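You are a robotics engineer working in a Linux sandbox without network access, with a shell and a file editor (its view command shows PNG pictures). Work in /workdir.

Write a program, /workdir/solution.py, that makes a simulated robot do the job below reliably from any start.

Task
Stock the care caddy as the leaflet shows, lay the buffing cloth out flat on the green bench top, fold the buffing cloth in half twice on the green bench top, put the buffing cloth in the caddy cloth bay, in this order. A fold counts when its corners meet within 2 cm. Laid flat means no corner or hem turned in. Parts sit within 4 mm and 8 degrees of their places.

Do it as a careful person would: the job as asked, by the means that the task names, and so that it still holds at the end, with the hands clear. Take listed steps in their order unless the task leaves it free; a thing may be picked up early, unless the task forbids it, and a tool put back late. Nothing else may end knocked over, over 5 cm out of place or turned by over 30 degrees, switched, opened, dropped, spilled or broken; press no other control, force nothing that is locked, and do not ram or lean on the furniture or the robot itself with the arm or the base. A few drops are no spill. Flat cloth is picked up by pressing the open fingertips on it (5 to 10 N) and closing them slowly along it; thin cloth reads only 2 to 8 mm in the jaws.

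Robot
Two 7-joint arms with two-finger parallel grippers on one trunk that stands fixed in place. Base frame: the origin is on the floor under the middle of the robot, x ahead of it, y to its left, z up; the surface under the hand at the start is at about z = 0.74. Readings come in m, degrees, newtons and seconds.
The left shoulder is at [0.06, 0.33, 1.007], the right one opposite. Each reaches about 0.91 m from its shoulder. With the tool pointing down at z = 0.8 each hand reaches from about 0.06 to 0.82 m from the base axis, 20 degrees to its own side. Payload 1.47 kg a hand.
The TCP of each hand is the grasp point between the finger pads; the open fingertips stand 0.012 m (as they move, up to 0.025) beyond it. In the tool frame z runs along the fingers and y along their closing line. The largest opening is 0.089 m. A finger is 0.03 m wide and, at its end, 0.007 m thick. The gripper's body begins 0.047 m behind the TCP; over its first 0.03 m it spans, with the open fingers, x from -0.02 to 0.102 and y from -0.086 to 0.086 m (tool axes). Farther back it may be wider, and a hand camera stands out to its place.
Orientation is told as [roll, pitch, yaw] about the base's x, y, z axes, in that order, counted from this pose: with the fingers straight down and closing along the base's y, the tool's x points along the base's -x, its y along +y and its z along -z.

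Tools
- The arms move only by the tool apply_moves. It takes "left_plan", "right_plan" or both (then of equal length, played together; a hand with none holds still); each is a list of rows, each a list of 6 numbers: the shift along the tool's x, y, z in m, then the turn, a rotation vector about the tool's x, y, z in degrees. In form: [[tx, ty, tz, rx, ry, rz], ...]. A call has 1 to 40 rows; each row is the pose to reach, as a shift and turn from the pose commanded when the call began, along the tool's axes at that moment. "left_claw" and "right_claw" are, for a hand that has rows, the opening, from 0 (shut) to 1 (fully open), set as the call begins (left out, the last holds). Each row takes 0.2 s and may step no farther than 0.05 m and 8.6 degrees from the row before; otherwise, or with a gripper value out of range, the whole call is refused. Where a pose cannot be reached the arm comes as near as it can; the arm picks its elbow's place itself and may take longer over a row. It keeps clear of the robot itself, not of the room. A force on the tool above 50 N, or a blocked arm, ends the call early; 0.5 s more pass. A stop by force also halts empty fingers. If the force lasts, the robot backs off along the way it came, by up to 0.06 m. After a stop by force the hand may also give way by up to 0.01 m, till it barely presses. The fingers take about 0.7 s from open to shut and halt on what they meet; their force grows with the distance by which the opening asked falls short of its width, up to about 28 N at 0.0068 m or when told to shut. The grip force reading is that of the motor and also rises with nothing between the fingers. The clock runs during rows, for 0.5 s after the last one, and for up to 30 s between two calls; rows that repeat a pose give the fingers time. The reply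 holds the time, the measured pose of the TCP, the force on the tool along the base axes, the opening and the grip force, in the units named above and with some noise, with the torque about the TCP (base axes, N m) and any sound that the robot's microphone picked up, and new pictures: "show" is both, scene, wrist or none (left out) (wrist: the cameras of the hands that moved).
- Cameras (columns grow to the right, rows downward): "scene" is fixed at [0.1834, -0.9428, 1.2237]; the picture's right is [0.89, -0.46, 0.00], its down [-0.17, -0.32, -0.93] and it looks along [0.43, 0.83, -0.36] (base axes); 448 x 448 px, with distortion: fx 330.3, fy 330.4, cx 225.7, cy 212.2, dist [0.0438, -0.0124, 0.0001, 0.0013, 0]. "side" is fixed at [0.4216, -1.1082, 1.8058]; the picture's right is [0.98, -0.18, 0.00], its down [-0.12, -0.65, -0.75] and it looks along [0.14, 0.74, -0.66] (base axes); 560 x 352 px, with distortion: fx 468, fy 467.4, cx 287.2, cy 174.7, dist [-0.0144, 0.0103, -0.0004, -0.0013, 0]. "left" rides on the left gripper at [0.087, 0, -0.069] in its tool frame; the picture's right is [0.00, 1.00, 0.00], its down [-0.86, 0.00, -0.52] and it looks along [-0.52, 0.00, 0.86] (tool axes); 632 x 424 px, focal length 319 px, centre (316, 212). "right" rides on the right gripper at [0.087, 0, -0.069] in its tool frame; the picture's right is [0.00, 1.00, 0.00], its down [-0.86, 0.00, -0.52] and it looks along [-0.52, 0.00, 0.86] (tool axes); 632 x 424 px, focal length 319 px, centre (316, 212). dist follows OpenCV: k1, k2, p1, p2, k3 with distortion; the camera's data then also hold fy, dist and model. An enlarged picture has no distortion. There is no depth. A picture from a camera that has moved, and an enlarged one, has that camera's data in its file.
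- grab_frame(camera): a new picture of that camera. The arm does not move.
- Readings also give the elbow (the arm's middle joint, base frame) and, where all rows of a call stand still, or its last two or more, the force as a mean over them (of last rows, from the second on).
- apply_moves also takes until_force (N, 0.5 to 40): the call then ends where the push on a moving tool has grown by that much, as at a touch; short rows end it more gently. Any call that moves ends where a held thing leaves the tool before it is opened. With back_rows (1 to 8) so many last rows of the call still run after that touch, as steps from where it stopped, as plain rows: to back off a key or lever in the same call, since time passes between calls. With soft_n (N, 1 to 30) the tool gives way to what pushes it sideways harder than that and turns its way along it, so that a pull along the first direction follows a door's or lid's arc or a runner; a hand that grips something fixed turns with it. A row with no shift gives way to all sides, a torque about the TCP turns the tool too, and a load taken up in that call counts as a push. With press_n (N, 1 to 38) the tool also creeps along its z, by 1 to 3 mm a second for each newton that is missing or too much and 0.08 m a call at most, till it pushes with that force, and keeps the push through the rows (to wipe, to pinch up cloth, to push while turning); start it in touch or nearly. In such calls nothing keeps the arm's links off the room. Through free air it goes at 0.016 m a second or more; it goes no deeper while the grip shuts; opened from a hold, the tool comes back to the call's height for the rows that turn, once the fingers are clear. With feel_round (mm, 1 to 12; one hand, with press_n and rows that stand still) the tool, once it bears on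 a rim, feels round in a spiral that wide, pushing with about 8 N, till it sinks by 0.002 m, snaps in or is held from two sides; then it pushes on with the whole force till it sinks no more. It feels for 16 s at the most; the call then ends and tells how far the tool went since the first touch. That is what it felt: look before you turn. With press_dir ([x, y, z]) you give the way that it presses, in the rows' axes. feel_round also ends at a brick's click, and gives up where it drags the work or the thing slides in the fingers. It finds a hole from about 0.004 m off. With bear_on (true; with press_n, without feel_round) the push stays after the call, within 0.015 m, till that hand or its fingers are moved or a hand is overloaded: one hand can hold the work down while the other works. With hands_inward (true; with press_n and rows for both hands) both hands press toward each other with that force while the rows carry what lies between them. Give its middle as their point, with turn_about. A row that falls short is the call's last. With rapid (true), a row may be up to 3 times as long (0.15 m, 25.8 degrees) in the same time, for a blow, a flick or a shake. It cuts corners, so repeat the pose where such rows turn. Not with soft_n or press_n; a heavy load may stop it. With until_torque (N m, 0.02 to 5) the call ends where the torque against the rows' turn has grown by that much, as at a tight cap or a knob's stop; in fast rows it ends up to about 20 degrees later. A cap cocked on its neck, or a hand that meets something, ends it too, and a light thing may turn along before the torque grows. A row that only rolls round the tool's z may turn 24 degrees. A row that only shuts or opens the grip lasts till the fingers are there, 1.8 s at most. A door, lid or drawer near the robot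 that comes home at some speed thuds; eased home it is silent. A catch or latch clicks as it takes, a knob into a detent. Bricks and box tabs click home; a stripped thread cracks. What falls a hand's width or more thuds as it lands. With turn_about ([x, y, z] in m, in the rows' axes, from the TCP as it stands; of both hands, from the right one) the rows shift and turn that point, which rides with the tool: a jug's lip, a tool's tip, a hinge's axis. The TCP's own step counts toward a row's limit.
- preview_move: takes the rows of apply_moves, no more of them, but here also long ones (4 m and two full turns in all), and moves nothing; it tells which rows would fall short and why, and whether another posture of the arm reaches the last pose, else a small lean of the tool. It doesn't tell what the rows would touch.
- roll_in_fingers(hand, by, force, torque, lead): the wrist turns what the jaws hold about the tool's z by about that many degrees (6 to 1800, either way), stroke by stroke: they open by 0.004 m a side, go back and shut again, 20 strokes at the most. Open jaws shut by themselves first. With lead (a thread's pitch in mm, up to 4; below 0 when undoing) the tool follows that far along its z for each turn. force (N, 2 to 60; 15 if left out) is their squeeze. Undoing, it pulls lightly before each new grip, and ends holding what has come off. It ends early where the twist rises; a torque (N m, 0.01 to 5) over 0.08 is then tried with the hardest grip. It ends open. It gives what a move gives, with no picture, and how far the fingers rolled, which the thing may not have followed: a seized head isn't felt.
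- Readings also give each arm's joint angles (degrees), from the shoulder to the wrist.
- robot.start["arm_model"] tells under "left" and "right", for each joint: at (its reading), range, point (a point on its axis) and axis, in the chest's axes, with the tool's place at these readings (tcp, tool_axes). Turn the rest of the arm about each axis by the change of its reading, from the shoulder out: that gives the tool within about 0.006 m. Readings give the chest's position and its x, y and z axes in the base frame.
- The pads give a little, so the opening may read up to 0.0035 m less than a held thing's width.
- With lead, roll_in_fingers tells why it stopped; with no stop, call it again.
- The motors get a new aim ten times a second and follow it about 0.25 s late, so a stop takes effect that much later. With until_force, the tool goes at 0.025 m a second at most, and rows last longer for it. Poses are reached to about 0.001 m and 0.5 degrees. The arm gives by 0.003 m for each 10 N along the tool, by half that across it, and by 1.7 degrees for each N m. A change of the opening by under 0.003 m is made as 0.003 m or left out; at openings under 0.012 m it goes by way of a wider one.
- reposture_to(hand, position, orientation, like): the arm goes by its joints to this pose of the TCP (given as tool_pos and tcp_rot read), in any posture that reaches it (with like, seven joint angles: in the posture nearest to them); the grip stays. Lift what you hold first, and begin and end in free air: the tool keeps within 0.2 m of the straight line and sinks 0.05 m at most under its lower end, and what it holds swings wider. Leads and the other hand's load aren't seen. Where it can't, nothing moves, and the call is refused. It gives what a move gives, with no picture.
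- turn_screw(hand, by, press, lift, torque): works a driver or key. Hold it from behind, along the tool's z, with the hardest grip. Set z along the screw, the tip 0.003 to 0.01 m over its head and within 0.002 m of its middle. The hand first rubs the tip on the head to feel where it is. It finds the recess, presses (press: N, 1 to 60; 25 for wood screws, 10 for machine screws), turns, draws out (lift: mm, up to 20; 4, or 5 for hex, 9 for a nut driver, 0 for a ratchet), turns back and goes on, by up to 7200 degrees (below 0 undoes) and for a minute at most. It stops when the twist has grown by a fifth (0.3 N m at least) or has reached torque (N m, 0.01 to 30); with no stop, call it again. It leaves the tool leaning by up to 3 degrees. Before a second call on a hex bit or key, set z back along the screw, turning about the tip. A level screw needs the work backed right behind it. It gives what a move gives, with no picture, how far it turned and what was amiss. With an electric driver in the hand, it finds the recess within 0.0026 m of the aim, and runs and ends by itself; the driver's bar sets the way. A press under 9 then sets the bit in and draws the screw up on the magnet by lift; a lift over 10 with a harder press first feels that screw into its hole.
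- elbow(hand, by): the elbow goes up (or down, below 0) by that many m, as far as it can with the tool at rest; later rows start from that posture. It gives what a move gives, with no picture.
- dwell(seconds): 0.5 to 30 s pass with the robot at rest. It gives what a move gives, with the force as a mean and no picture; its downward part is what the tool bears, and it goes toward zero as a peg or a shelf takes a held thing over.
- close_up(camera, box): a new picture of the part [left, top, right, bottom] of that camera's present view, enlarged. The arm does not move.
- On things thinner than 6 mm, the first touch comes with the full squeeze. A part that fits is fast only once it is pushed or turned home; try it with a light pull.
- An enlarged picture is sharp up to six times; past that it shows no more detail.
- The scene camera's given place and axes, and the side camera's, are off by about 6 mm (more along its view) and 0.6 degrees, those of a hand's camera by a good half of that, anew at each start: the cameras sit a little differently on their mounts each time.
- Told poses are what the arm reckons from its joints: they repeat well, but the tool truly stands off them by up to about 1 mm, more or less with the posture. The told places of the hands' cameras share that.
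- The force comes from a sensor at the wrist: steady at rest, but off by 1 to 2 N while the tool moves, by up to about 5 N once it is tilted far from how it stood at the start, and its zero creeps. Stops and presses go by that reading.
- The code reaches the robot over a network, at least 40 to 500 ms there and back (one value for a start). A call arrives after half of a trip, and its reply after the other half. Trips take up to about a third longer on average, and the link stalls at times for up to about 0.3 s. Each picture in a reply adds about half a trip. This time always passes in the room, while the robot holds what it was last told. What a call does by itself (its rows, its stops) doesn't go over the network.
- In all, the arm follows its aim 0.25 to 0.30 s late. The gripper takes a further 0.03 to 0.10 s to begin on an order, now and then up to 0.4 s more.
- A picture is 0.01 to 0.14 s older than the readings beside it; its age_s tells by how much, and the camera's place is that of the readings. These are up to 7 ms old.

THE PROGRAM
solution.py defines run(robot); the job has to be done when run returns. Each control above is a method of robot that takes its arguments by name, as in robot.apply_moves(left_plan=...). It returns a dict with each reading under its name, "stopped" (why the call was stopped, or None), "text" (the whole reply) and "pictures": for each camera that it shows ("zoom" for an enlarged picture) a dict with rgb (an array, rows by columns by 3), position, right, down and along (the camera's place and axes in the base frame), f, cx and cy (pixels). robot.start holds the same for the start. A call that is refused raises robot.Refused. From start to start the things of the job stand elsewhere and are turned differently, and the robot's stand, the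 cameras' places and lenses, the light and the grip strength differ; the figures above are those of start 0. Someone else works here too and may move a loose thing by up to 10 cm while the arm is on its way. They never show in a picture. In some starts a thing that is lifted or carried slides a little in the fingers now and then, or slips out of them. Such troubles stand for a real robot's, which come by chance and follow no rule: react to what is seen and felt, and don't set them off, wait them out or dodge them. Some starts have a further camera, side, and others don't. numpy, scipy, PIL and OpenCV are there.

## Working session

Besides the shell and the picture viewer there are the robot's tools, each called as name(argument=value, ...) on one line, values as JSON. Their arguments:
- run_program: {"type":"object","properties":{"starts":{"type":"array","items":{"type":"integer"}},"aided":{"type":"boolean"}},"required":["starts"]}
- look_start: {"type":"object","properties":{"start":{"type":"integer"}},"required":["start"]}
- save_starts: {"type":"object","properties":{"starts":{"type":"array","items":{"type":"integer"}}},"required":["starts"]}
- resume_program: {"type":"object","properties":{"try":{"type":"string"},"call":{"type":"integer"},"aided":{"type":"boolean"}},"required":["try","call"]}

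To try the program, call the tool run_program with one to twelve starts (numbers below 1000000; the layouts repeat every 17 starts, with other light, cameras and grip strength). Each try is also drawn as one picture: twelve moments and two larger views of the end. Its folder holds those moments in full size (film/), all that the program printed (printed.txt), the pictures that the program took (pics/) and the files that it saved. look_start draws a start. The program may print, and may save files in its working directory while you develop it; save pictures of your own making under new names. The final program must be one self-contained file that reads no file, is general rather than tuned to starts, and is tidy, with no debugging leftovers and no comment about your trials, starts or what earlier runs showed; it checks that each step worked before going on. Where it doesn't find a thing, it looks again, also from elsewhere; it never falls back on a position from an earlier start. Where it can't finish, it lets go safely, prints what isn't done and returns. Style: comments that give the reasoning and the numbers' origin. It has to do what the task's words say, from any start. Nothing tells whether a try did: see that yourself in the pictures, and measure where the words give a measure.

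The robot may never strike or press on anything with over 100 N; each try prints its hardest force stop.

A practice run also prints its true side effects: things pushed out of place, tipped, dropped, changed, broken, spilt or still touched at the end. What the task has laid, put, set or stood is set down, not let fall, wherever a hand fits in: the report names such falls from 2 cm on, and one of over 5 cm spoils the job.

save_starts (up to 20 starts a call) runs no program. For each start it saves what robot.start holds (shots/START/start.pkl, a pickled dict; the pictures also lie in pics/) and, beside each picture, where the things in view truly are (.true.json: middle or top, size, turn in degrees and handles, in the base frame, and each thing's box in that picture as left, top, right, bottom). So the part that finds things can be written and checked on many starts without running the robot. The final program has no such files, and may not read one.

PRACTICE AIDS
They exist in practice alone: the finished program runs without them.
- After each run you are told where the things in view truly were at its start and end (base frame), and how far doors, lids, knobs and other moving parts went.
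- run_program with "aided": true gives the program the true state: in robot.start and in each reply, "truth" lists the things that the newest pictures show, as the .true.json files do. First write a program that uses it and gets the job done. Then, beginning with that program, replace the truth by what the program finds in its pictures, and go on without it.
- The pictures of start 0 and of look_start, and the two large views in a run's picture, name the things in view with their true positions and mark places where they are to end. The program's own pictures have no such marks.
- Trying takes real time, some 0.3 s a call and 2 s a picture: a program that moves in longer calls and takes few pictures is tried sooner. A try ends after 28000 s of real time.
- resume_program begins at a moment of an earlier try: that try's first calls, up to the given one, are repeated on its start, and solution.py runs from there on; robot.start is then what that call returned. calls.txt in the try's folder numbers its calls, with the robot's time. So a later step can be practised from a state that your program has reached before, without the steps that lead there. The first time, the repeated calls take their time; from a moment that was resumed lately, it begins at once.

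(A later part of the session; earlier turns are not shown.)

```bash
cd /workdir; sed -n 331,700p dev/g_cloth.py
```

```text
                    view = hand_view(rig, "right", rig.call("close_up", camera="right", box=box.tolist()))
                    return self.outline(view, z) or outline
                spot = outline.middle
        raise Failed("the cloth is not to be seen")

    def neat(self, outline, folds):
        """Whether this is the outline of the cloth lying flat (0), or in half once or twice. A hem
        turned in makes a side short. Corners 0.02 m apart make a side of the fold 0.01 m long."""
        corners, stray = outline.quadrangle()
        sides = np.linalg.norm(corners - np.roll(corners, 1, 0), axis=1)
        sizes = SIDE * np.array([(1, 1, 1, 1), (1, 0.5, 1, 0.5), (0.5, 0.5, 0.5, 0.5)][folds])
        off = min(np.abs(sides - np.roll(sizes, shift)).max() for shift in (0, 1))
        skew = abs(np.linalg.norm(corners[0] - corners[2]) - np.linalg.norm(corners[1] - corners[3]))
        return outline.whole and stray < (0.011, 0.016, 0.016)[folds] and off < (0.01, 0.014, 0.014)[folds] and skew < 0.02

    def loose_corners(self, outline):
        """The corners of the folded cloth's outline at which its own corners lie: those away from the folds."""
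        corners = outline.quadrangle()[0]
        return corners[np.argsort(corners @ sum(self.spines[:self.folds]))[:3 - self.folds]]

    def stacked(self, outline):
        """Whether all four layers reach into the loose corner, which no picture from above can
        tell. The fingertips are pressed on its last 0.014 m either way, and then farther in."""
        corners, (corner,) = outline.quadrangle()[0], self.loose_corners(outline)
        sides = sorted(corners - corner, key=np.linalg.norm)[1:3]
        for along, across in sorted(itertools.permutations(map(unit, sides)), key=lambda ways: abs(ways[0][0])):
            point = at(corner + 0.007 * along - 0.001 * across, self.bench.caddy.height(outline.centre))
            plan = self.plan_for_one([point, point + 0.03 * along + 0.04 * across], bearing(along), openings=(0.0, 0.0))
            if plan is not None:
                edge, within = self.feel(plan)
                self.debug("felt", [], (edge * 10, within * 10))
                return edge > within - 0.7 * self.LAYER
        return True

    def tips(self, outline):
        """The outline's tips. Where a fold ends it may look like a corner, so what is known counts for more."""
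        tips = outline.tips()
        for tip in tips if len(self.known) else ():
            tip.merit = 1.0 if np.linalg.norm((self.known - tip.point)[:, :2], axis=1).min() < 0.025 else 0.1 * tip.merit
        return tips

    # -- finding two corners of a hem -----------------------------------------------------
    def trail_points(self):
        """Where the cloth's tail comes down, and where the fingertips end that trail it across its place."""
        tail = np.array([max(self.near + 0.08, 0.42), self.right - 0.035, BENCH])
        return tail, tail + (self.DRAWN - 0.015) * heading(83)

    def draw_out(self, outline):
        """One hand lifts the cloth by what looks most like a corner, and trails it across the bench.
        The left one keeps its hold then; the right one only brings it within the other's reach."""
        def rating(tip):
            tries = sum(np.linalg.norm(tip.point - point) < 0.02 for point in self.spent)
            return tip.merit + 3 * np.linalg.norm(tip.point - outline.centre) - 1.5 * tries

        places = [(tip.point, bearing(tip.inward), tip.merit) for tip in sorted(self.tips(outline), key=rating, reverse=True)]
        tail, head = self.trail_points()
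        for hand, (start, end) in zip(HANDS, ((tail, head), (self.middle + (0, 0.1, 0), tail + (0.05, 0.05, 0)))):
            self.bench.park(OTHER[hand])
            for (place, inward, merit), askew in itertools.product(places[:5] + [(outline.centre, 0, 0)], (0, 45, -45, 90)):
                point = outline.bite(place, inward + askew, self.BITE)
                if point is None:
                    continue
                point[2] = self.bench.caddy.height(point)
                points = [point, at(point, BENCH + 0.2), at(start, BENCH + self.DRAWN + 0.02), at(end, BENCH + 0.016)]
                routes = [self.route(hand, points, inward + askew + side, wrap(170 - inward - askew - side)) for side in (90, -90)]
                plan = self.plan({hand: sorted(filter(None, routes), key=lambda path: round(path[1][1][2, 2], 1))})
                if plan is None:
                    continue
                self.debug("trail", [], place, (askew / 1e3, merit))
                self.spent.append(place)
                if self.pinch(*plan, self.LIGHT):
                    self.moved((start + end) / 2)
                    self.trails, self.lays, self.cornered = 1, [], merit > 0.5
                    self.carry(part_of(plan[0], 2, None), step=0.04)
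                    self.debug("trailed", [hand])
                    if hand == "right":
                        self.set_down()
                return
        raise Failed("no hand can get at the cloth")

    def take_second(self, outline):
        """The left hand holds the cloth, drawn out behind it. If that is by a corner, the next two corners lie
        somewhere at its sides: the right hand takes one that shows. If not, its tail is a corner."""
        held = self.fingertip("left")
        reaches = np.linalg.norm(outline.points - held[:2], axis=1)
        tail, length = at(outline.points[np.argmax(reaches)], BENCH), reaches.max()
        self.debug("drawn", ["left"], (length,), *[(tip.merit, np.linalg.norm(tip.point - held)) for tip in outline.tips() if tip.merit > 0.1])
        single = self.held() and self.rig.opening("left") < self.SINGLE + 0.001
        cornered = single and (length > 0.285 or self.cornered and length > 0.23)
        for tip in sorted(outline.tips(), key=lambda tip: -tip.merit) if single and length > 0.23 else ():
            if tip.merit > 0.3 and 0.19 < np.linalg.norm((tip.point - held)[:2]) < 0.275:
                plan = self.join_plan(outline, tip, tail)
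                if plan is not None:
                    self.debug("join", [], tip.point, (tip.merit,))
                    (paths, joints), self.trails = plan, self.trails + 0.5
                    self.carry({"left": paths["left"][1:2]})
                    self.rig.swing_elbow("left", joints["left"])
                    if self.pinch({"right": paths["right"]}, joints, self.LIGHT, self.SINGLE):
                        return self.stretch_and_lay(paths)
                    break
        self.bench.park("right")
        if not (cornered and self.trails < 3 and self.trail_again()):
            self.set_down()

    def trail_again(self):
        """With the wrist turned another way, the cloth falls on another side. False if the arm can't."""
        (tail, head), (pos, rot) = self.trail_points(), self.rig.pose("left")
        points = [at(self.fingertip("left"), BENCH + 0.016), at((tail + head) / 2, BENCH + 0.25), at(tail, BENCH + self.DRAWN + 0.02), at(head, BENCH + 0.016)]
        yaw, self.trails = bearing(-rot[:, 0]), int(self.trails) + 1
        for goal in np.roll((260, 80, 215, 125), 2 - self.trails):
            path = self.route("left", points, yaw, goal - yaw % 360, openings=(0.01, 0.02))
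            if path is not None and self.rig.prepare({"left": path[2:]}):
                self.moved((tail + head) / 2)
                self.carry({"left": path[2:]}, step=0.04)
                self.debug("trailed", ["left"])
                return True
        return False

    def join_plan(self, outline, tip, tail):
        """A plan for the right hand to take that tip too, and for both to lay the cloth; or None. The
        left one turns so that the end of its pleat on that tip's side of the cloth faces the right one."""
        held, rot = at(self.fingertip("left"), BENCH + 0.012), self.rig.pose("left")[1]
        line, yaw = bearing(tip.point - held), bearing(-rot[:, 0])
        side = np.sign(cross2(tail - held, tip.point - held) * cross2(tail - held, heading(yaw))) or 1
        twist = np.clip(wrap(bearing(tip.inward) - line - 45, 90), -30, 30)
        for askew, least in itertools.product((0, 45), (0, 10)):
            closing = line + np.copysign(90 - askew, wrap(bearing(tip.inward) - line, 180)) + twist
            pinch, lean = outline.bite(tip.point, closing, self.BITE), {"partner": line + 180 + twist, "least": least} if least else {}
            if pinch is None or not self.plan({"left": [[self.rig.pose("left")] * 2], "right": self.routes("right", [at(pinch, BENCH)], closing, **lean)}):
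                continue
            for course in self.courses(heading(0))[:3]:
                points = self.lay_points((held, at(pinch, BENCH)), *course)
                right = self.routes("right", points["right"], closing, wrap(-90 - line) - twist, **lean)
                left = (self.route("left", points["left"], yaw, 180 + way - yaw % 360, (0.01, 0.02)) for way in (90 * side, -90 * side))
                plan = right and self.plan({"left": [path[1:2] + path[1:] for path in left if path], "right": right})
                if plan:
                    return plan
        return None

    # -- laying it out flat -----------------------------------------------------------
    def pairs(self, outline):
        """Pairs of tips that may be the ends of a hem, one for the left hand and one for the right; the likeliest first."""
        rated, mostly_open = [], outline.area > 0.6 * SIDE ** 2
        # A hem that was pinched stays curled, and may tuck itself under as it trails. Laid the other way, it comes
        # out again. So the hem that was held is taken once more before the other one has its turn.
        again = self.lays and (len(self.lays) < 2 or self.lays[-1] @ self.lays[-2] > 0)
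        for a, b in itertools.permutations(self.tips(outline), 2):
            way, length = unit(b.point - a.point), np.linalg.norm(b.point - a.point)
            if way[1] > 0.15 or length < 0.16:
                continue
            angles = np.degrees(np.arccos(np.clip([a.inward @ way, -b.inward @ way], -1, 1)))
            angles *= np.sign(cross2(way, np.array([a.inward, b.inward]))) * np.sign(cross2(way, outline.centre - a.point))
            across = cross2(way, outline.points - a.point[:2])
            beyond = min(across.max(), -across.min())       # a hem has all of the cloth on one side
            hem = np.exp(-(max(abs(length - 0.28) - 0.02, 0) / 0.03) ** 2 - (((angles - 45) / 40) ** 2).sum() - (beyond / 0.05) ** 2)
            merits = (0.1 + a.merit) * (0.1 + b.merit)
            if outline.area > 0.88 * SIDE ** 2 and self.lays:
                last_held = unit(at(a.point + b.point, 0) / 2 - at(outline.centre, 0)) @ self.lays[-1]
                merits = 1 + 0.9 * last_held * (1 if again else -1)
            tries = sum(np.linalg.norm(tip.point - point) < 0.03 for tip in (a, b) for point in self.spent)
            if hem > 0.01 if mostly_open else hem > 0.15 and max(a.merit, b.merit) > 0.5 and tries < 2:
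                rated.append((merits * hem * 0.6 ** tries * (1 - 0.3 * way[1]), a, b))
        return [pair for _, *pair in sorted(rated, key=lambda r: -r[0])]

    def courses(self, way):
        """Courses on which to lay the cloth along that way, the best first: the x at which it begins to
        come down, and the x at which the fingertips land. As far apart as what hangs, they land it taut."""
        courses = [(self.near + back, self.near + back + travel) for back, travel in ((0, 0.25), (0, 0.22), (0.02, 0.2), (0.03, 0.16))]
        if way[0] < 0:
            return [(end + 0.06, start + 0.08) for start, end in courses]
        # Drawn up over the bench's edge, 0.02 m in front of the green top, the trailing hem is combed straight.
        return [(self.front - 0.05, self.near + 0.25)] + courses if self.front > 0.27 else courses

    def lay_points(self, pinches, start, end):
        """Where the fingertips go that pinch at these points. Side by side they lift
        the cloth till it hangs free, and trail it on that course into its place."""
        left, right = pinches
        way, lap = np.sign(end - start), 0.06 * (start < self.front)
        stages = [(max(start, self.near), self.HANGING + 0.028)]
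        stages += [(start, self.HANGING + 0.028), (start, self.HANGING - 0.05)] if lap else [(start + 0.005 * way, self.HANGING + 0.01)]
        stages += [(end, max(self.HANGING - abs(end - start), 0) + 0.035), (end, 0.016), (end + 0.075 * way, 0.009)]
        stages = [np.array([x, self.right + 0.015, BENCH + z]) for x, z in stages]
        span = np.linalg.norm(right - left) * heading(90)
        shift = stages[0] + span / 2 - (left + right) / 2
        return {hand: [point, at(point + 0.25 * shift, BENCH + 0.12)] + [stage + side * span for stage in stages]
                for hand, point, side in zip(HANDS, pinches, (1, 0))}

    def lay_plan(self, outline, tips, askew, course):
        """A plan for laying the cloth by these tips, or None. Pleats that run along the line between the hands let
        it hang as a plain sheet; the more they are `askew` to it, the more they turn its sides in."""
        line = bearing(tips[1].point - tips[0].point)
        # An own corner tells how its hem runs.
        twists = [(tip.merit > 0.3) * np.clip(wrap(bearing(tip.inward) - line - 45, 90), -30, 30) for tip in tips]
        closings = [line + np.copysign(90 - askew, wrap(bearing(tip.inward) - line, 180)) + twist for tip, twist in zip(tips, twists)]
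        pinches = [outline.bite(tip.point, closing, self.BITE) for tip, closing in zip(tips, closings)]
        if any(point is None for point in pinches):
            return None
        points = self.lay_points([at(point, BENCH) for point in pinches], *course)
        close = np.linalg.norm(pinches[1] - pinches[0]) < 0.215 and askew == 0      # upright, the wrists need that much
        routes = {}
        for hand, closing, twist, partner in zip(HANDS[::-1], closings[::-1], twists[::-1], (line + 180, line)):
            lean = {"partner": partner + twist, "least": 10} if close else {}
            routes[hand] = self.routes(hand, points[hand], closing, wrap(-90 - line) - twist, **lean)
            if not routes[hand]:
                return None
        return self.plan(routes)

    def lay_out(self, outline):
        """Take a hem in both hands, draw it taut, and lay the cloth down. False if no hem shows or none is in reach."""
        for a, b in self.pairs(outline)[:5]:
            way = heading(180 * (cross2(b.point - a.point, outline.centre - a.point) < 0))
            for askew, course in itertools.product((0, 45), self.courses(way)):
                plan = self.lay_plan(outline, (a, b), askew, course)
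                if plan is not None:
                    self.debug("chose", [], a.point, b.point, (a.merit, b.merit), (askew / 1e3, way[0] / 1e3, abs(course[1] - course[0])))
                    self.spent += [a.point, b.point]
                    # Where it lies double, a light pinch may get the top layer alone, and the rest falls open.
                    if self.pinch(*plan, self.LIGHT if outline.area < 0.6 * SIDE ** 2 else self.PRESS):
                        self.stretch_and_lay(plan[0])
                    return True
        return False

    def stretch_and_lay(self, paths):
        """Lift the cloth; the left hand draws it taut, as far as the wall lets it; then both lay it down."""
        rig, (pos, rot) = self.rig, paths["left"][3]
        self.moved(self.middle)
        self.lays.append(unit(at(paths["right"][-1][0] - paths["right"][3][0], 0)))

        def widened(by):
            return {"left": [(p + (0, by, 0), r) for p, r in paths["left"][3:]], "right": paths["right"][3:]}

        def possible(paths):
            return all(self.clear(pose, 0.02) for pose in paths["left"][-3:]) and rig.rehearse(paths, choices=3)

        self.carry(part_of(paths, 2, 4), step=0.03)
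        most = min(1.3 * SIDE - (pos[1] - paths["right"][3][0][1]), 0.2)
        most = next((by for by in np.arange(most, 0, -0.02) if possible(widened(by))), 0.0)
        if most and self.held() and rig.prepare({"left": widened(most)["left"][:1]}):
            rig.go("left", pos + (0, most, 0), rot, step=0.005, until_force=2.0)
        self.debug("stretched", HANDS)
        # Eased by 4 mm, the hem lands straight but not under strain.
        paths = widened(max(rig.pose("left")[0][1] - pos[1] - 0.004, 0))
        rig.prepare(paths)
        self.carry(part_of(paths, 0, -2), step=0.03)
        self.carry(part_of(paths, -2, -1))
        self.unroll(paths)

    def wipe(self, outline):
        """Wipe out what hems show turned in, two at once if both hands get there. One finger holds the cloth
        down; the other goes outward as the hand opens, meets the hem and pushes it over. That draws ridges
        out too. False if nothing shows but where it was wiped in vain, or if it was twice in a row."""
        vain = [places for places, area in self.wiped if outline.area < area + 0.015 * SIDE ** 2]
        flaps = [(point, way) for point, way in outline.flaps()
                 if len(vain) < 2 and all(np.linalg.norm(point - place) > 0.05 for place in sum(vain, []))]
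        options = [dict(zip(HANDS, pair)) for pair in itertools.permutations(flaps[:4], 2) if pair[0][0][1] > pair[1][0][1] + 0.17]
        options += [{hand: flap} for flap in flaps for hand in HANDS[::-1]]
        openings = (0.013, 0.033, 0.052, 0.068, 0.08, FULL_OPENING)
        for aside, strokes in itertools.product((0, 35, -35), options):
            routes = {hand: self.routes(hand, [at(point + by * heading(way + aside), BENCH) for by in (0, 0.038)], way + aside,
                                        openings=(openings[0], openings[-1])) for hand, (point, way) in strokes.items()}
            if "right" not in strokes and routes["left"]:
                self.bench.park("right")
            plan = self.plan(routes)
            if plan is not None:
                self.debug("wipe", [], *[(*point[:2], (way + aside) / 1e3) for point, way in strokes.values()])
                self.wiped.append(([point for point, _ in strokes.values()], outline.area))
                stays = {hand: -heading(way + aside) for hand, (_, way) in strokes.items()}
                # Tipped a little, the finger that holds bears more than the one that wipes.
                paths = {hand: [(pos, turn(np.cross(UP, stays[hand]), np.radians(0.7)) @ rot) for pos, rot in path]
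                         for hand, path in plan[0].items()}
                self.press_on(paths, plan[1], bite=openings[0], press=5)
                self.slide(stays, openings, press=5)
                self.lift_off()
                return True
        return False

    # -- folding and putting away -------------------------------------------------------
    def fold_points(self, hem, goal, taken, layers):
        """Where the fingertips go that take so much at a point of an edge, and lay that point on the goal."""
        way, height = unit(goal - hem), 0.010 + 0.004 * layers
        start, end = at(hem + taken * way, BENCH), at(goal - taken * way, BENCH)
        # An arc of this height keeps the half that is turned over just slack, so that the other half lies still.
        arc = [start + part * (end - start) + 0.357 * np.linalg.norm(end - start) * UP for part in (0.35, 0.65)]
        return [self.scoop_point(hem, way, taken), *arc, end + height * UP, end + (taken + 0.008) * way + (height - 0.002) * UP]

    def fold(self, plan, ways, taken, outline):
        if self.scoop(plan, ways, taken, 2 ** self.folds):
            way = unit(sum(ways.values()))
            self.moved(outline.centre + SIDE / 4 * way)
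            self.folds, self.spines = self.folds + 1, self.spines[:self.folds] + [-way]
            self.rig.prepare(part_of(plan[0], 2, None))
            self.carry(part_of(plan[0], 2, -1))
            self.unroll(plan[0], pat=True)

    def fold_first(self, outline):
        """Both hands take a hem by its corners and lay it on the opposite one; the near hem, if they can."""
        corners, taken = outline.quadrangle()[0], 0.028
        for i in np.argsort(outline.middles()[:, 0]):
            ends = corners[np.array([(i, i - 1, i + 1), (i - 1, i, i - 2)]) % 4]
            routes, ways = {}, {}
            for hand, (corner, other, goal) in zip(HANDS, sorted(ends, key=lambda end: -end[0] @ heading(75))):
                # The fingers stand 2 mm within the side, and end 1.5 mm farther in: a taut hem would not lie down.
                points = self.fold_points(corner + 0.017 * unit(other - corner), goal + 0.0185 * unit(other - corner), taken, 1)
                ways[hand] = unit(goal - corner)
                routes[hand] = self.routes(hand, points, bearing(ways[hand]), openings=(taken + self.BESIDE, 0.02))
            plan = self.plan(routes)
            if plan is not None:
                self.debug("fold", [], (bearing(ways["left"]) / 1e3,))
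                self.fold(plan, ways, taken, outline)
                return True
        return False

    def fold_again(self, outline):
        """One hand takes an end of the strip and lays it on the other end: the right on the left, so that the
        fold faces the caddy. It takes hold nearer to the loose corners than to the first fold, which is stiffer."""
        middles, taken = outline.middles() - self.variant("along", 0.008) * self.spines[0], self.variant("taken2", 0.032)
        ends = sorted(max(middles[0::2], middles[1::2], key=lambda e: np.linalg.norm(e[0] - e[1])), key=lambda p: p[1])
        for hem, goal in (ends, ends[::-1]):
            way = unit(goal - hem)
            # The bend round two layers takes up some of the length.
            points = self.fold_points(hem, goal + self.variant("over", 0.008) * way, taken, 2)
            plan = self.plan_for_one(points, bearing(way), openings=(taken + self.BESIDE, 0.02))
            if plan is not None:
                self.debug("again", [], hem, (len(plan[0].get("left", ())) / 1e3,))
                self.fold(plan, dict.fromkeys(plan[0], way), taken, outline)
                return True
        return False

    def put_away(self, outline):
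        """Lift the folded cloth by a deep bite at a fold, the last one if it can be, which wraps all the layers. Hanging,
        they fan out. So their hems are drawn over the caddy's rim, which combs them together, and trailed into the bay.
        It comes in from the front, where the opening hand stays clear of the bottles."""
        self.bench.check_caddy()
        caddy, corners, middles = self.bench.caddy, outline.quadrangle()[0], outline.middles()
        bay, way = caddy.point(Caddy.BAY, Caddy.BAY_FLOOR), heading(np.degrees(caddy.pose[2]))
        taken = self.variant("taken3", 0.055)
        rim, end, hanging = at(bay - Caddy.BAY_HALF * way, Caddy.TOP), bay + (SIDE / 4 - taken) * way, SIDE / 2 - taken
        comb = rim + (hanging - self.variant("lap", 0.015)) * UP
        # At the end of its reach, the hand cannot open with both fingertips down.
        for spine, (spread, raised) in itertools.product(self.spines[::-1], ((taken, 0), (0.025, 0.006))):
            i = np.argmax(middles @ spine)
            edge, out = at(middles[i], BENCH), unit(np.cross(corners[i] - corners[i - 1], UP))
            points = [self.scoop_point(edge, -out, taken), edge - (taken + 0.02) * out + 0.06 * UP,
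                      edge - (taken + 0.06) * out + (hanging + 0.045) * UP, comb - 0.05 * way, comb + 0.04 * way,
                      rim + (hanging + 0.003) * (0.8 * way + 0.6 * UP), end - 0.015 * way + 0.045 * UP, end + spread / 2 * way + raised * UP]
            # It turns when the cloth hangs free.
            plan = self.plan_for_one(points, bearing(out), wrap(bearing(way) - bearing(out)), (taken + self.BESIDE, spread), turning=(3, 4))
            if plan is not None:
                (hand, path), = plan[0].items()
                self.debug("away", [], edge, (len(plan[0].get("left", ())) / 1e3, bearing(out) / 1e3))
                if self.scoop(plan, {hand: -out}, taken, 4):
                    self.moved(bay)
                    self.carry({hand: path[2:-1] + [(path[-1][0] - spread / 2 * way + 0.012 * UP, path[-1][1])]})
                    self.debug("laid", self.holding)
                    self.rig.grip(hand, 0, rows=4, press_n=3)
                    self.slide({hand: -way}, np.linspace(0.005, spread, 4), 3)
                    self.lift_off()
                return True
        return False

    def in_bay(self, outline):
        caddy = self.bench.caddy
        local = (np.c_[outline.points, np.zeros(len(outline.points))] - caddy.point(Caddy.BAY, 0)) @ turn(UP, caddy.pose[2])
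        return np.abs(local).max() < Caddy.BAY_HALF + 0.002

    # -- the whole of it ----------------------------------------------------------------
    def advance(self, outline):
        """Make the move that this look calls for. True if none is left."""
        folds = self.folds or 0
        if self.holding:
```

```bash
cd /workdir; cat dev/f_cloth.py; cat dev/h_run.py; cat dev/c1.py dev/c2.py dev/v.py
```

```text
# ---------------------------------------------------------------------------
# The cloth as seen from above
# ---------------------------------------------------------------------------
SIDE = 0.294        # the cloth is a square of this side (measured in pictures)


def cross2(a, b):
    return a[..., 0] * b[..., 1] - a[..., 1] * b[..., 0]


class Tip:
    """A point that sticks out of the outline. `inward` halves its angle, and
    `merit` is near 1 for one of the cloth's own corners that lies flat and alone."""

    def __init__(self, point, inward, angle, merit):
        self.point, self.inward, self.angle, self.merit = point, inward, angle, merit


class Outline:
    """The cloth's outline on the level z: `points` run round it 1 mm apart, counter-clockwise."""

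    CELL = 0.001

    def __init__(self, view, pixels, mask, z):
        self.view, self.pixels, self.z = view, pixels, z
        self.sight = cv2.erode(mask, np.ones((5, 5)), borderValue=0)
        rim = max(cv2.findContours(pixels, cv2.RETR_EXTERNAL, cv2.CHAIN_APPROX_NONE)[0], key=len)[:, 0]
        self.whole = view.sample(self.sight, rim).min() > 0.5
        points = ndimage.gaussian_filter1d(view.onto(rim, z)[:, :2], 1.0, axis=0, mode="wrap")
        self.area = cross2(points, np.roll(points, -1, 0)).sum() / 2
        points, self.area = points[::1 if self.area > 0 else -1], abs(self.area)
        closed = np.vstack([points, points[:1]])
        run = np.r_[0, np.cumsum(np.linalg.norm(np.diff(closed, axis=0), axis=1))]
        steps = np.arange(0, run[-1], self.CELL)
        self.points = np.stack([np.interp(steps, run, closed[:, i]) for i in (0, 1)], 1)
        self.middle = at((self.points.min(0) + self.points.max(0)) / 2, z)
        moments = cv2.moments(self.points.astype(np.float32) * 1000)
        self.centre = np.array([moments["m10"] / moments["m00"] / 1000, moments["m01"] / moments["m00"] / 1000, z])

    @staticmethod
    def paint(view, mask, wood):
        """The cloth's pixels, or None. Its rounded edges shine pale, so the orange is grown by a little
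        into whatever is redder than green. The caddy's `wood` has the same hue, but not half the colour."""
        red, green, blue = cv2.split(view.smooth)
        orange = (view.hue > 14) & (view.hue < 40) & (view.saturation > 0.52) & (mask > 0.5)
        pure = orange & (view.saturation > 0.8) & (red - blue > 0.9)
        if not pure.any():
            return None
        orange &= ~wood | ((view.saturation > 0.7) & (red - blue > 0.55 * np.median((red - blue)[pure])))
        orange = cv2.morphologyEx(orange.astype(np.uint8), cv2.MORPH_OPEN, np.ones((3, 3)))
        reach = 2 * int(view.f / 110) + 1
        pixels = orange | (cv2.dilate(orange, np.ones((reach, reach))) & (red > 1.1 * green) & (mask > 0.5) & ~wood)
        pixels = cv2.morphologyEx(pixels, cv2.MORPH_CLOSE, np.ones((reach, reach)))     # over the shade in a crease
        count, labels, stats, _ = cv2.connectedComponentsWithStats(pixels)
        if count < 2 or stats[1:, cv2.CC_STAT_AREA].max() < (view.f / 15) ** 2:
            return None
        return ndimage.binary_fill_holes(labels == 1 + np.argmax(stats[1:, cv2.CC_STAT_AREA])).astype(np.uint8)

    def covers(self, points):
        return self.view.sample(self.pixels.astype(np.float32), self.view.project(points))

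    def bite(self, point, closing, opening):
        """The place nearest to the point where fingers that close along that heading
        stand wholly on the cloth (they are 7 mm thick and 30 mm wide); or None."""
        along, across = (opening / 2 + 0.011) * heading(closing), heading(closing + 90)
        probes = np.array([a * along + b * across for a, b in
                           ((1, 0.005), (1, -0.005), (-1, 0.005), (-1, -0.005), (0, 0.015), (0, -0.015))])
        places = at(point, self.z) + level_grid((-0.07, -0.07), (0.07, 0.07), 0.0015, 0).reshape(-1, 3)
        places = places[self.covers(places[:, None] + probes).min(1) > 0.5]
        return places[np.argmin(np.linalg.norm(places - point, axis=1))] if len(places) else None

    def creased(self, point, radius=0.018):
        """The share of the cloth round this point that is a hem or crease lying over other cloth. There
        the brightness changes by over 3 % in a millimetre; on smooth cloth by half that at most."""
        patch = self.view.project(point + level_grid((-radius,) * 2, (radius,) * 2, 0.0005, 0))
        bright = cv2.GaussianBlur(self.view.sample(self.view.log, patch)[..., :2].mean(2), (0, 0), 1.4)
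        inner = cv2.erode(self.view.sample(self.pixels, patch), cv2.getStructuringElement(cv2.MORPH_ELLIPSE, (13, 13)))
        return ((np.hypot(*np.gradient(bright)) > 0.015) * inner).sum() / max(inner.sum(), 400)

    def seams(self):
        """The points (0.7 mm apart) where a hem or a ridge shows within the outline. A hem is a line of 1 to 2 mm
        that is a few per cent darker or paler; summed over 20 mm, it stands well out of the grain."""
        cell = 0.0007
        grid = level_grid(self.points.min(0), self.points.max(0), cell, self.z)
        pixels = self.view.project(grid)
        inside = self.view.sample(self.pixels * self.sight, pixels) > 0.99
        depth = cv2.distanceTransform(np.pad(inside, 1).astype(np.uint8), cv2.DIST_L2, 3)[1:-1, 1:-1] * cell
        bright = self.view.sample(self.view.log, pixels)[..., :2].mean(2)
        inner = (depth > 0.003).astype(np.float32)
        fine, coarse = (cv2.GaussianBlur(bright * inner, (0, 0), s) / (cv2.GaussianBlur(inner, (0, 0), s) + 1e-6) for s in (1, 3))
        normals = np.array([heading(angle) for angle in range(0, 180, 12)])
        offsets, lines = np.indices((31, 31)).transpose(1, 2, 0) - 15, []
        for normal in normals[:, :2]:
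            kernel = np.exp(-(offsets @ normal) ** 2 / 1.2 - cross2(offsets, normal) ** 2 / 128)
            lines.append(np.abs(cv2.filter2D((fine - coarse) * inner, -1, kernel / kernel.sum())))
        strength = np.max(lines, 0) * (depth > 0.006)
        grain = np.median(strength[depth > 0.006])
        labels, count = ndimage.label(strength > 2.1 * grain, np.ones((3, 3)))
        found = np.r_[False, ndimage.maximum(strength, labels, np.arange(1, count + 1)) > 3.2 * grain][labels]
        return grid[found]

    def flaps(self):
        """Where a hem may lie turned in, the likeliest first: near each corner and the middle of each side, a point
        0.018 m within the seams there (room for two fingertips), and the heading outward across them."""
        seams, flaps = self.seams(), []
        corners = np.c_[cv2.boxPoints(cv2.minAreaRect(self.points.astype(np.float32))), np.full(4, self.z)]
        for site, radius in [(c, 0.1) for c in corners] + [(m, 0.075) for m in (corners + np.roll(corners, 1, 0)) / 2]:
            near = seams[np.linalg.norm(seams - site, axis=1) < radius]
            if len(near) > 200:
                middle = near.mean(0)
                along, way = np.linalg.svd(near - middle, full_matrices=False)[2][:2]
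                way *= np.sign(way @ (middle - self.centre))
                lane = near[np.abs((near - middle) @ along) < 0.018] - middle
                if len(lane):
                    flaps.append((len(near) * radius ** 3, middle + (np.percentile(lane @ way, 3) - 0.018) * way, bearing(way)))
        return [flap for _, *flap in sorted(flaps, key=lambda f: -f[0])]

    def tips(self):
        """Every bulge of the outline. An own corner has straight hems that meet sharply at a
        right angle, and no crease close by; where a fold ends, the outline is rounded."""
        points, count = self.points, len(self.points)
        back, ahead = np.roll(points, 9, 0) - points, np.roll(points, -9, 0) - points
        angles = np.degrees(np.arctan2(cross2(ahead, back), (ahead * back).sum(1))) % 360
        sharpest = (angles == ndimage.minimum_filter1d(angles, 17, mode="wrap")) & (angles < 152)
        tips = []
        clear = self.view.sample(self.sight, self.view.project(np.c_[points, np.full(count, self.z)])) > 0.99
        for i in np.flatnonzero(sharpest & ndimage.minimum_filter1d(clear, 21, mode="wrap")):
            ways, feet, bends = [], [], []
            for sense in (1, -1):
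                hem = points[(i + sense * np.arange(3, 20)) % count]
                _, spread, axes = np.linalg.svd(hem - hem.mean(0))
                ways.append(axes[0] * np.sign(axes[0] @ (hem[-1] - hem[0])))
                feet.append(hem.mean(0))
                bends.append(spread[1] / np.sqrt(len(hem)))
            angle = np.degrees(np.arctan2(cross2(*ways), ways[0] @ ways[1])) % 360
            inward = at(turn(UP, np.radians(angle / 2))[:2, :2] @ ways[0], 0)
            meet = feet[0] + ways[0] * cross2(feet[1] - feet[0], ways[1]) / max(cross2(*ways), 0.2)
            blunt = np.linalg.norm(points - meet, axis=1).min()
            creased = self.creased(at(points[i], self.z) + 0.018 * inward)
            merit = np.exp(-((angle - 90) / 25) ** 2 - (max(blunt - 0.0012, 0) / 0.0015) ** 2
                           - (max(bends) / 0.0008) ** 2 - (creased / 0.15) ** 2)
            tip = Tip(at(meet if blunt < 0.003 else points[i], self.z), inward, angle, merit)
            tip.info = blunt, max(bends), creased
            tips.append(tip)
        return tips

    def middles(self):
        """The middles of the quadrangle's sides; each lies before the corner of the same number."""
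        corners = self.quadrangle()[0]
        return (corners + np.roll(corners, 1, 0)) / 2

    def quadrangle(self):
        """The four corners of the quadrangle that follows the outline best, in its
        order, and how far from it the outline strays at most."""
        hull = cv2.convexHull(self.points.astype(np.float32))
        corners = cv2.boxPoints(cv2.minAreaRect(hull)).astype(float)
        corners = corners[::1 if cross2(corners[1] - corners[0], corners[2] - corners[1]) > 0 else -1]
        for _ in range(3):
            ways = np.array([unit(b - a) for a, b in zip(corners, np.roll(corners, -1, 0))])
            nearest = np.argmin(np.abs(cross2(ways, self.points[:, None] - corners)), 1)
            if np.bincount(nearest, minlength=4).min() < 20:
                return np.c_[corners, np.full(4, self.z)], 1.0
            lines = [cv2.fitLine(self.points[nearest == k].astype(np.float32) * 1000, cv2.DIST_HUBER, 0, 0.01, 0.01)[:, 0]
                     for k in range(4)]
            corners = np.array([a[2:] + a[:2] * cross2(b[2:] - a[2:], b[:2]) / cross2(a[:2], b[:2])
                                for a, b in zip(np.roll(lines, 1, 0), lines)], float) / 1000
        ways = np.array([unit(b - a) for a, b in zip(corners, np.roll(corners, -1, 0))])
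        stray = np.abs(cross2(ways, self.points[:, None] - corners)).min(1).max()
        missing = np.linalg.norm(self.points[:, None] - corners, axis=2).min(0).max()
        return np.c_[corners, np.full(4, self.z)], max(stray, missing)


# ---------------------------------------------------------------------------
# The job
# ---------------------------------------------------------------------------
def run(robot):
    bench = Bench(robot)
    try:
        bench.look_round()
        Stocker(bench).stock()
        Cloth(bench).stow()
    except (Failed, robot.Refused) as trouble:
        print(f"Not done: {trouble}.")
    for hand in HANDS:
        bench.park(hand)
VAR={}
def _snap(s,tag):
    g=s.rig; cam='side' if 'side' in g.robot.start['pictures'] or getattr(g,'hasside',False) else 'scene'
    if not hasattr(g,'sv'): g.sv=View(g.robot.start['pictures'].get(cam) or g.call('grab_frame',camera=cam)['pictures'][cam])
    hs=list(s.holding) or None
    c=np.mean([s.fingertip(h) for h in hs],0) if hs else s.spot.copy(); c=(c+at(s.middle,(c[2]+BENCH)/2))/2
    u=g.sv.project(c); r=g.sv.f*0.22/np.linalg.norm(c-g.sv.pos); H,W=g.sv.rgb.shape[:2]
    u=np.clip(u,[1.5*r,r],[W-1.5*r,H-r])
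    p=g.call('close_up',camera=cam,box=[int(u[0]-1.5*r),int(u[1]-r),int(u[0]+1.5*r),int(u[1]+r)])['pictures']['zoom']
    pickle.dump(dict(pic=p,truth=dict(g.truth)),open(f'x{g.n:03d}_{tag}.pkl','wb'))
class TimeUp(Exception): pass
def _cd(s,tag,hands,*a):
    r=s.rig.now; f=lambda v:np.round(np.array(v)*1e3).astype(int).tolist()
    if tag=='sides':
        o=a[0]; q,stray=o.quadrangle(); t=s.rig.truth.get('buffing cloth')
        print(f"#{s.rig.n} t={r['clock']:.0f} LOOK folds={s.folds} open={o.area/SIDE**2:.2f} whole={o.whole} bay={int(s.in_bay(o))} neat={int(_neat(s,o,s.folds or 0))} sides",f(np.linalg.norm(q-np.roll(q,1,0),axis=1)),'stray',f(stray),'mid',f(o.centre[:2]),*(['truth',f(t['own_corners']),t['lies_open'],t['top_z'],'apart',_apart(t['own_corners'],s.folds)] if t else []))
        if time.time()-s.rig.t0>VAR.get('real',1e9): raise TimeUp()
        return
    if tag not in ('carried','open','op','up'): print(f"#{s.rig.n} t={r['clock']:.0f} {tag}",*[f"{h[0]}{f(s.fingertip(h))} yaw{bearing(-s.rig.pose(h)[1][:,0])%360:.0f} ln{np.degrees(np.arccos(-s.rig.pose(h)[1][2,2])):.0f} sw{np.degrees(Chain.swivel(s.rig.chain[h].forward(s.rig.joints()[h])[2])):.0f} F{r[h+'_wrist_force']} w{r[h+'_gripper_width']*1e3:.1f}" for h in hands],*[f(x) for x in a])
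    if tag in SNAP and s.folds: _snap(s,tag)
    if tag in WRIST and s.folds:
        for h in hands:
            p=s.rig.call('close_up',camera=h,box=[106,100,526,380])['pictures']['zoom']; pickle.dump(dict(pic=p),open(f'w{s.rig.n:03d}_{tag}_{h[0]}.pkl','wb'))
SNAP=(); WRIST=('scoop',)
Fingers.debug=_cd; Fingers.variant=lambda s,k,d:VAR.get(k,d)
_neat=Cloth.neat
def _tneat(s,o,folds):
    t=s.rig.truth.get('buffing cloth')
    if not folds or not t or not VAR.get('truth'): return _neat(s,o,folds)
    return _apart(t['own_corners'],folds)<=VAR['truth'] and abs(o.area/SIDE**2*2**folds-1)<0.2
Cloth.neat=_tneat
def run(robot):
    b=Bench(robot); g=b.rig
    try:
        b.look_round(); print('cad',b.caddy.pose*[1e3,1e3,57.3],round(b.caddy.misfit,2),[p.key for p in b.parts if p.pose is None],b.front,g.wall_y)
        Stocker(b).stock()
    except Exception: print(traceback.format_exc()[-900:])
    try:
        print('CLOTH',g.n); c=Cloth(b)
        while True:
            c.stow(); print('DONE')
            if not VAR.get('loop'): break
            c.folds=None
    except TimeUp: c.set_down()
    except Exception: print(traceback.format_exc()[-900:])
    for h in HANDS: b.park(h)
    print('rt',round(time.time()-g.t0),g.now['clock'],[p.key for p in b.parts if not p.seated])

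def _apart(C,folds):
    C=np.array(C); D=cdist(C,C)*1e3
    return round(D.max()) if folds==2 else round(min(max(D[0,1],D[2,3]),max(D[0,3],D[1,2]))) if folds==1 else ''
_rng=np.random.default_rng()
def _var(s,k,d):
    v=VAR.get(k,d)
    if isinstance(v,list):
        v=v[_rng.integers(len(v))]; print('   var',k,v)
    return v
Fingers.variant=_var
_tips=Cloth.tips
def _ttips(s,o):
    t=s.rig.truth.get('buffing cloth')
    if t and VAR.get('known') and not len(s.known):
        s.known=np.array(t['own_corners']); r=_tips(s,o); s.known=[]; return r
    return _tips(s,o)
Cloth.tips=_ttips
_stacked=Cloth.stacked
def _tst(s,o):
    r=_stacked(s,o); print('   stacked',r); return True
Cloth.stacked=_tst
def _apart(C,folds):
    C=np.array(C); D=cdist(C,C)*1e3
    return round(D.max()) if folds==2 else round(min(max(D[0,1],D[2,3]),max(D[0,3],D[1,2]))) if folds==1 else ''
VAR.update(truth=27,loop=1,real=1700,known=1,taken2=[0.028,0.032,0.036],along=[0,0.01,0.02],over=[0.004,0.008])
```

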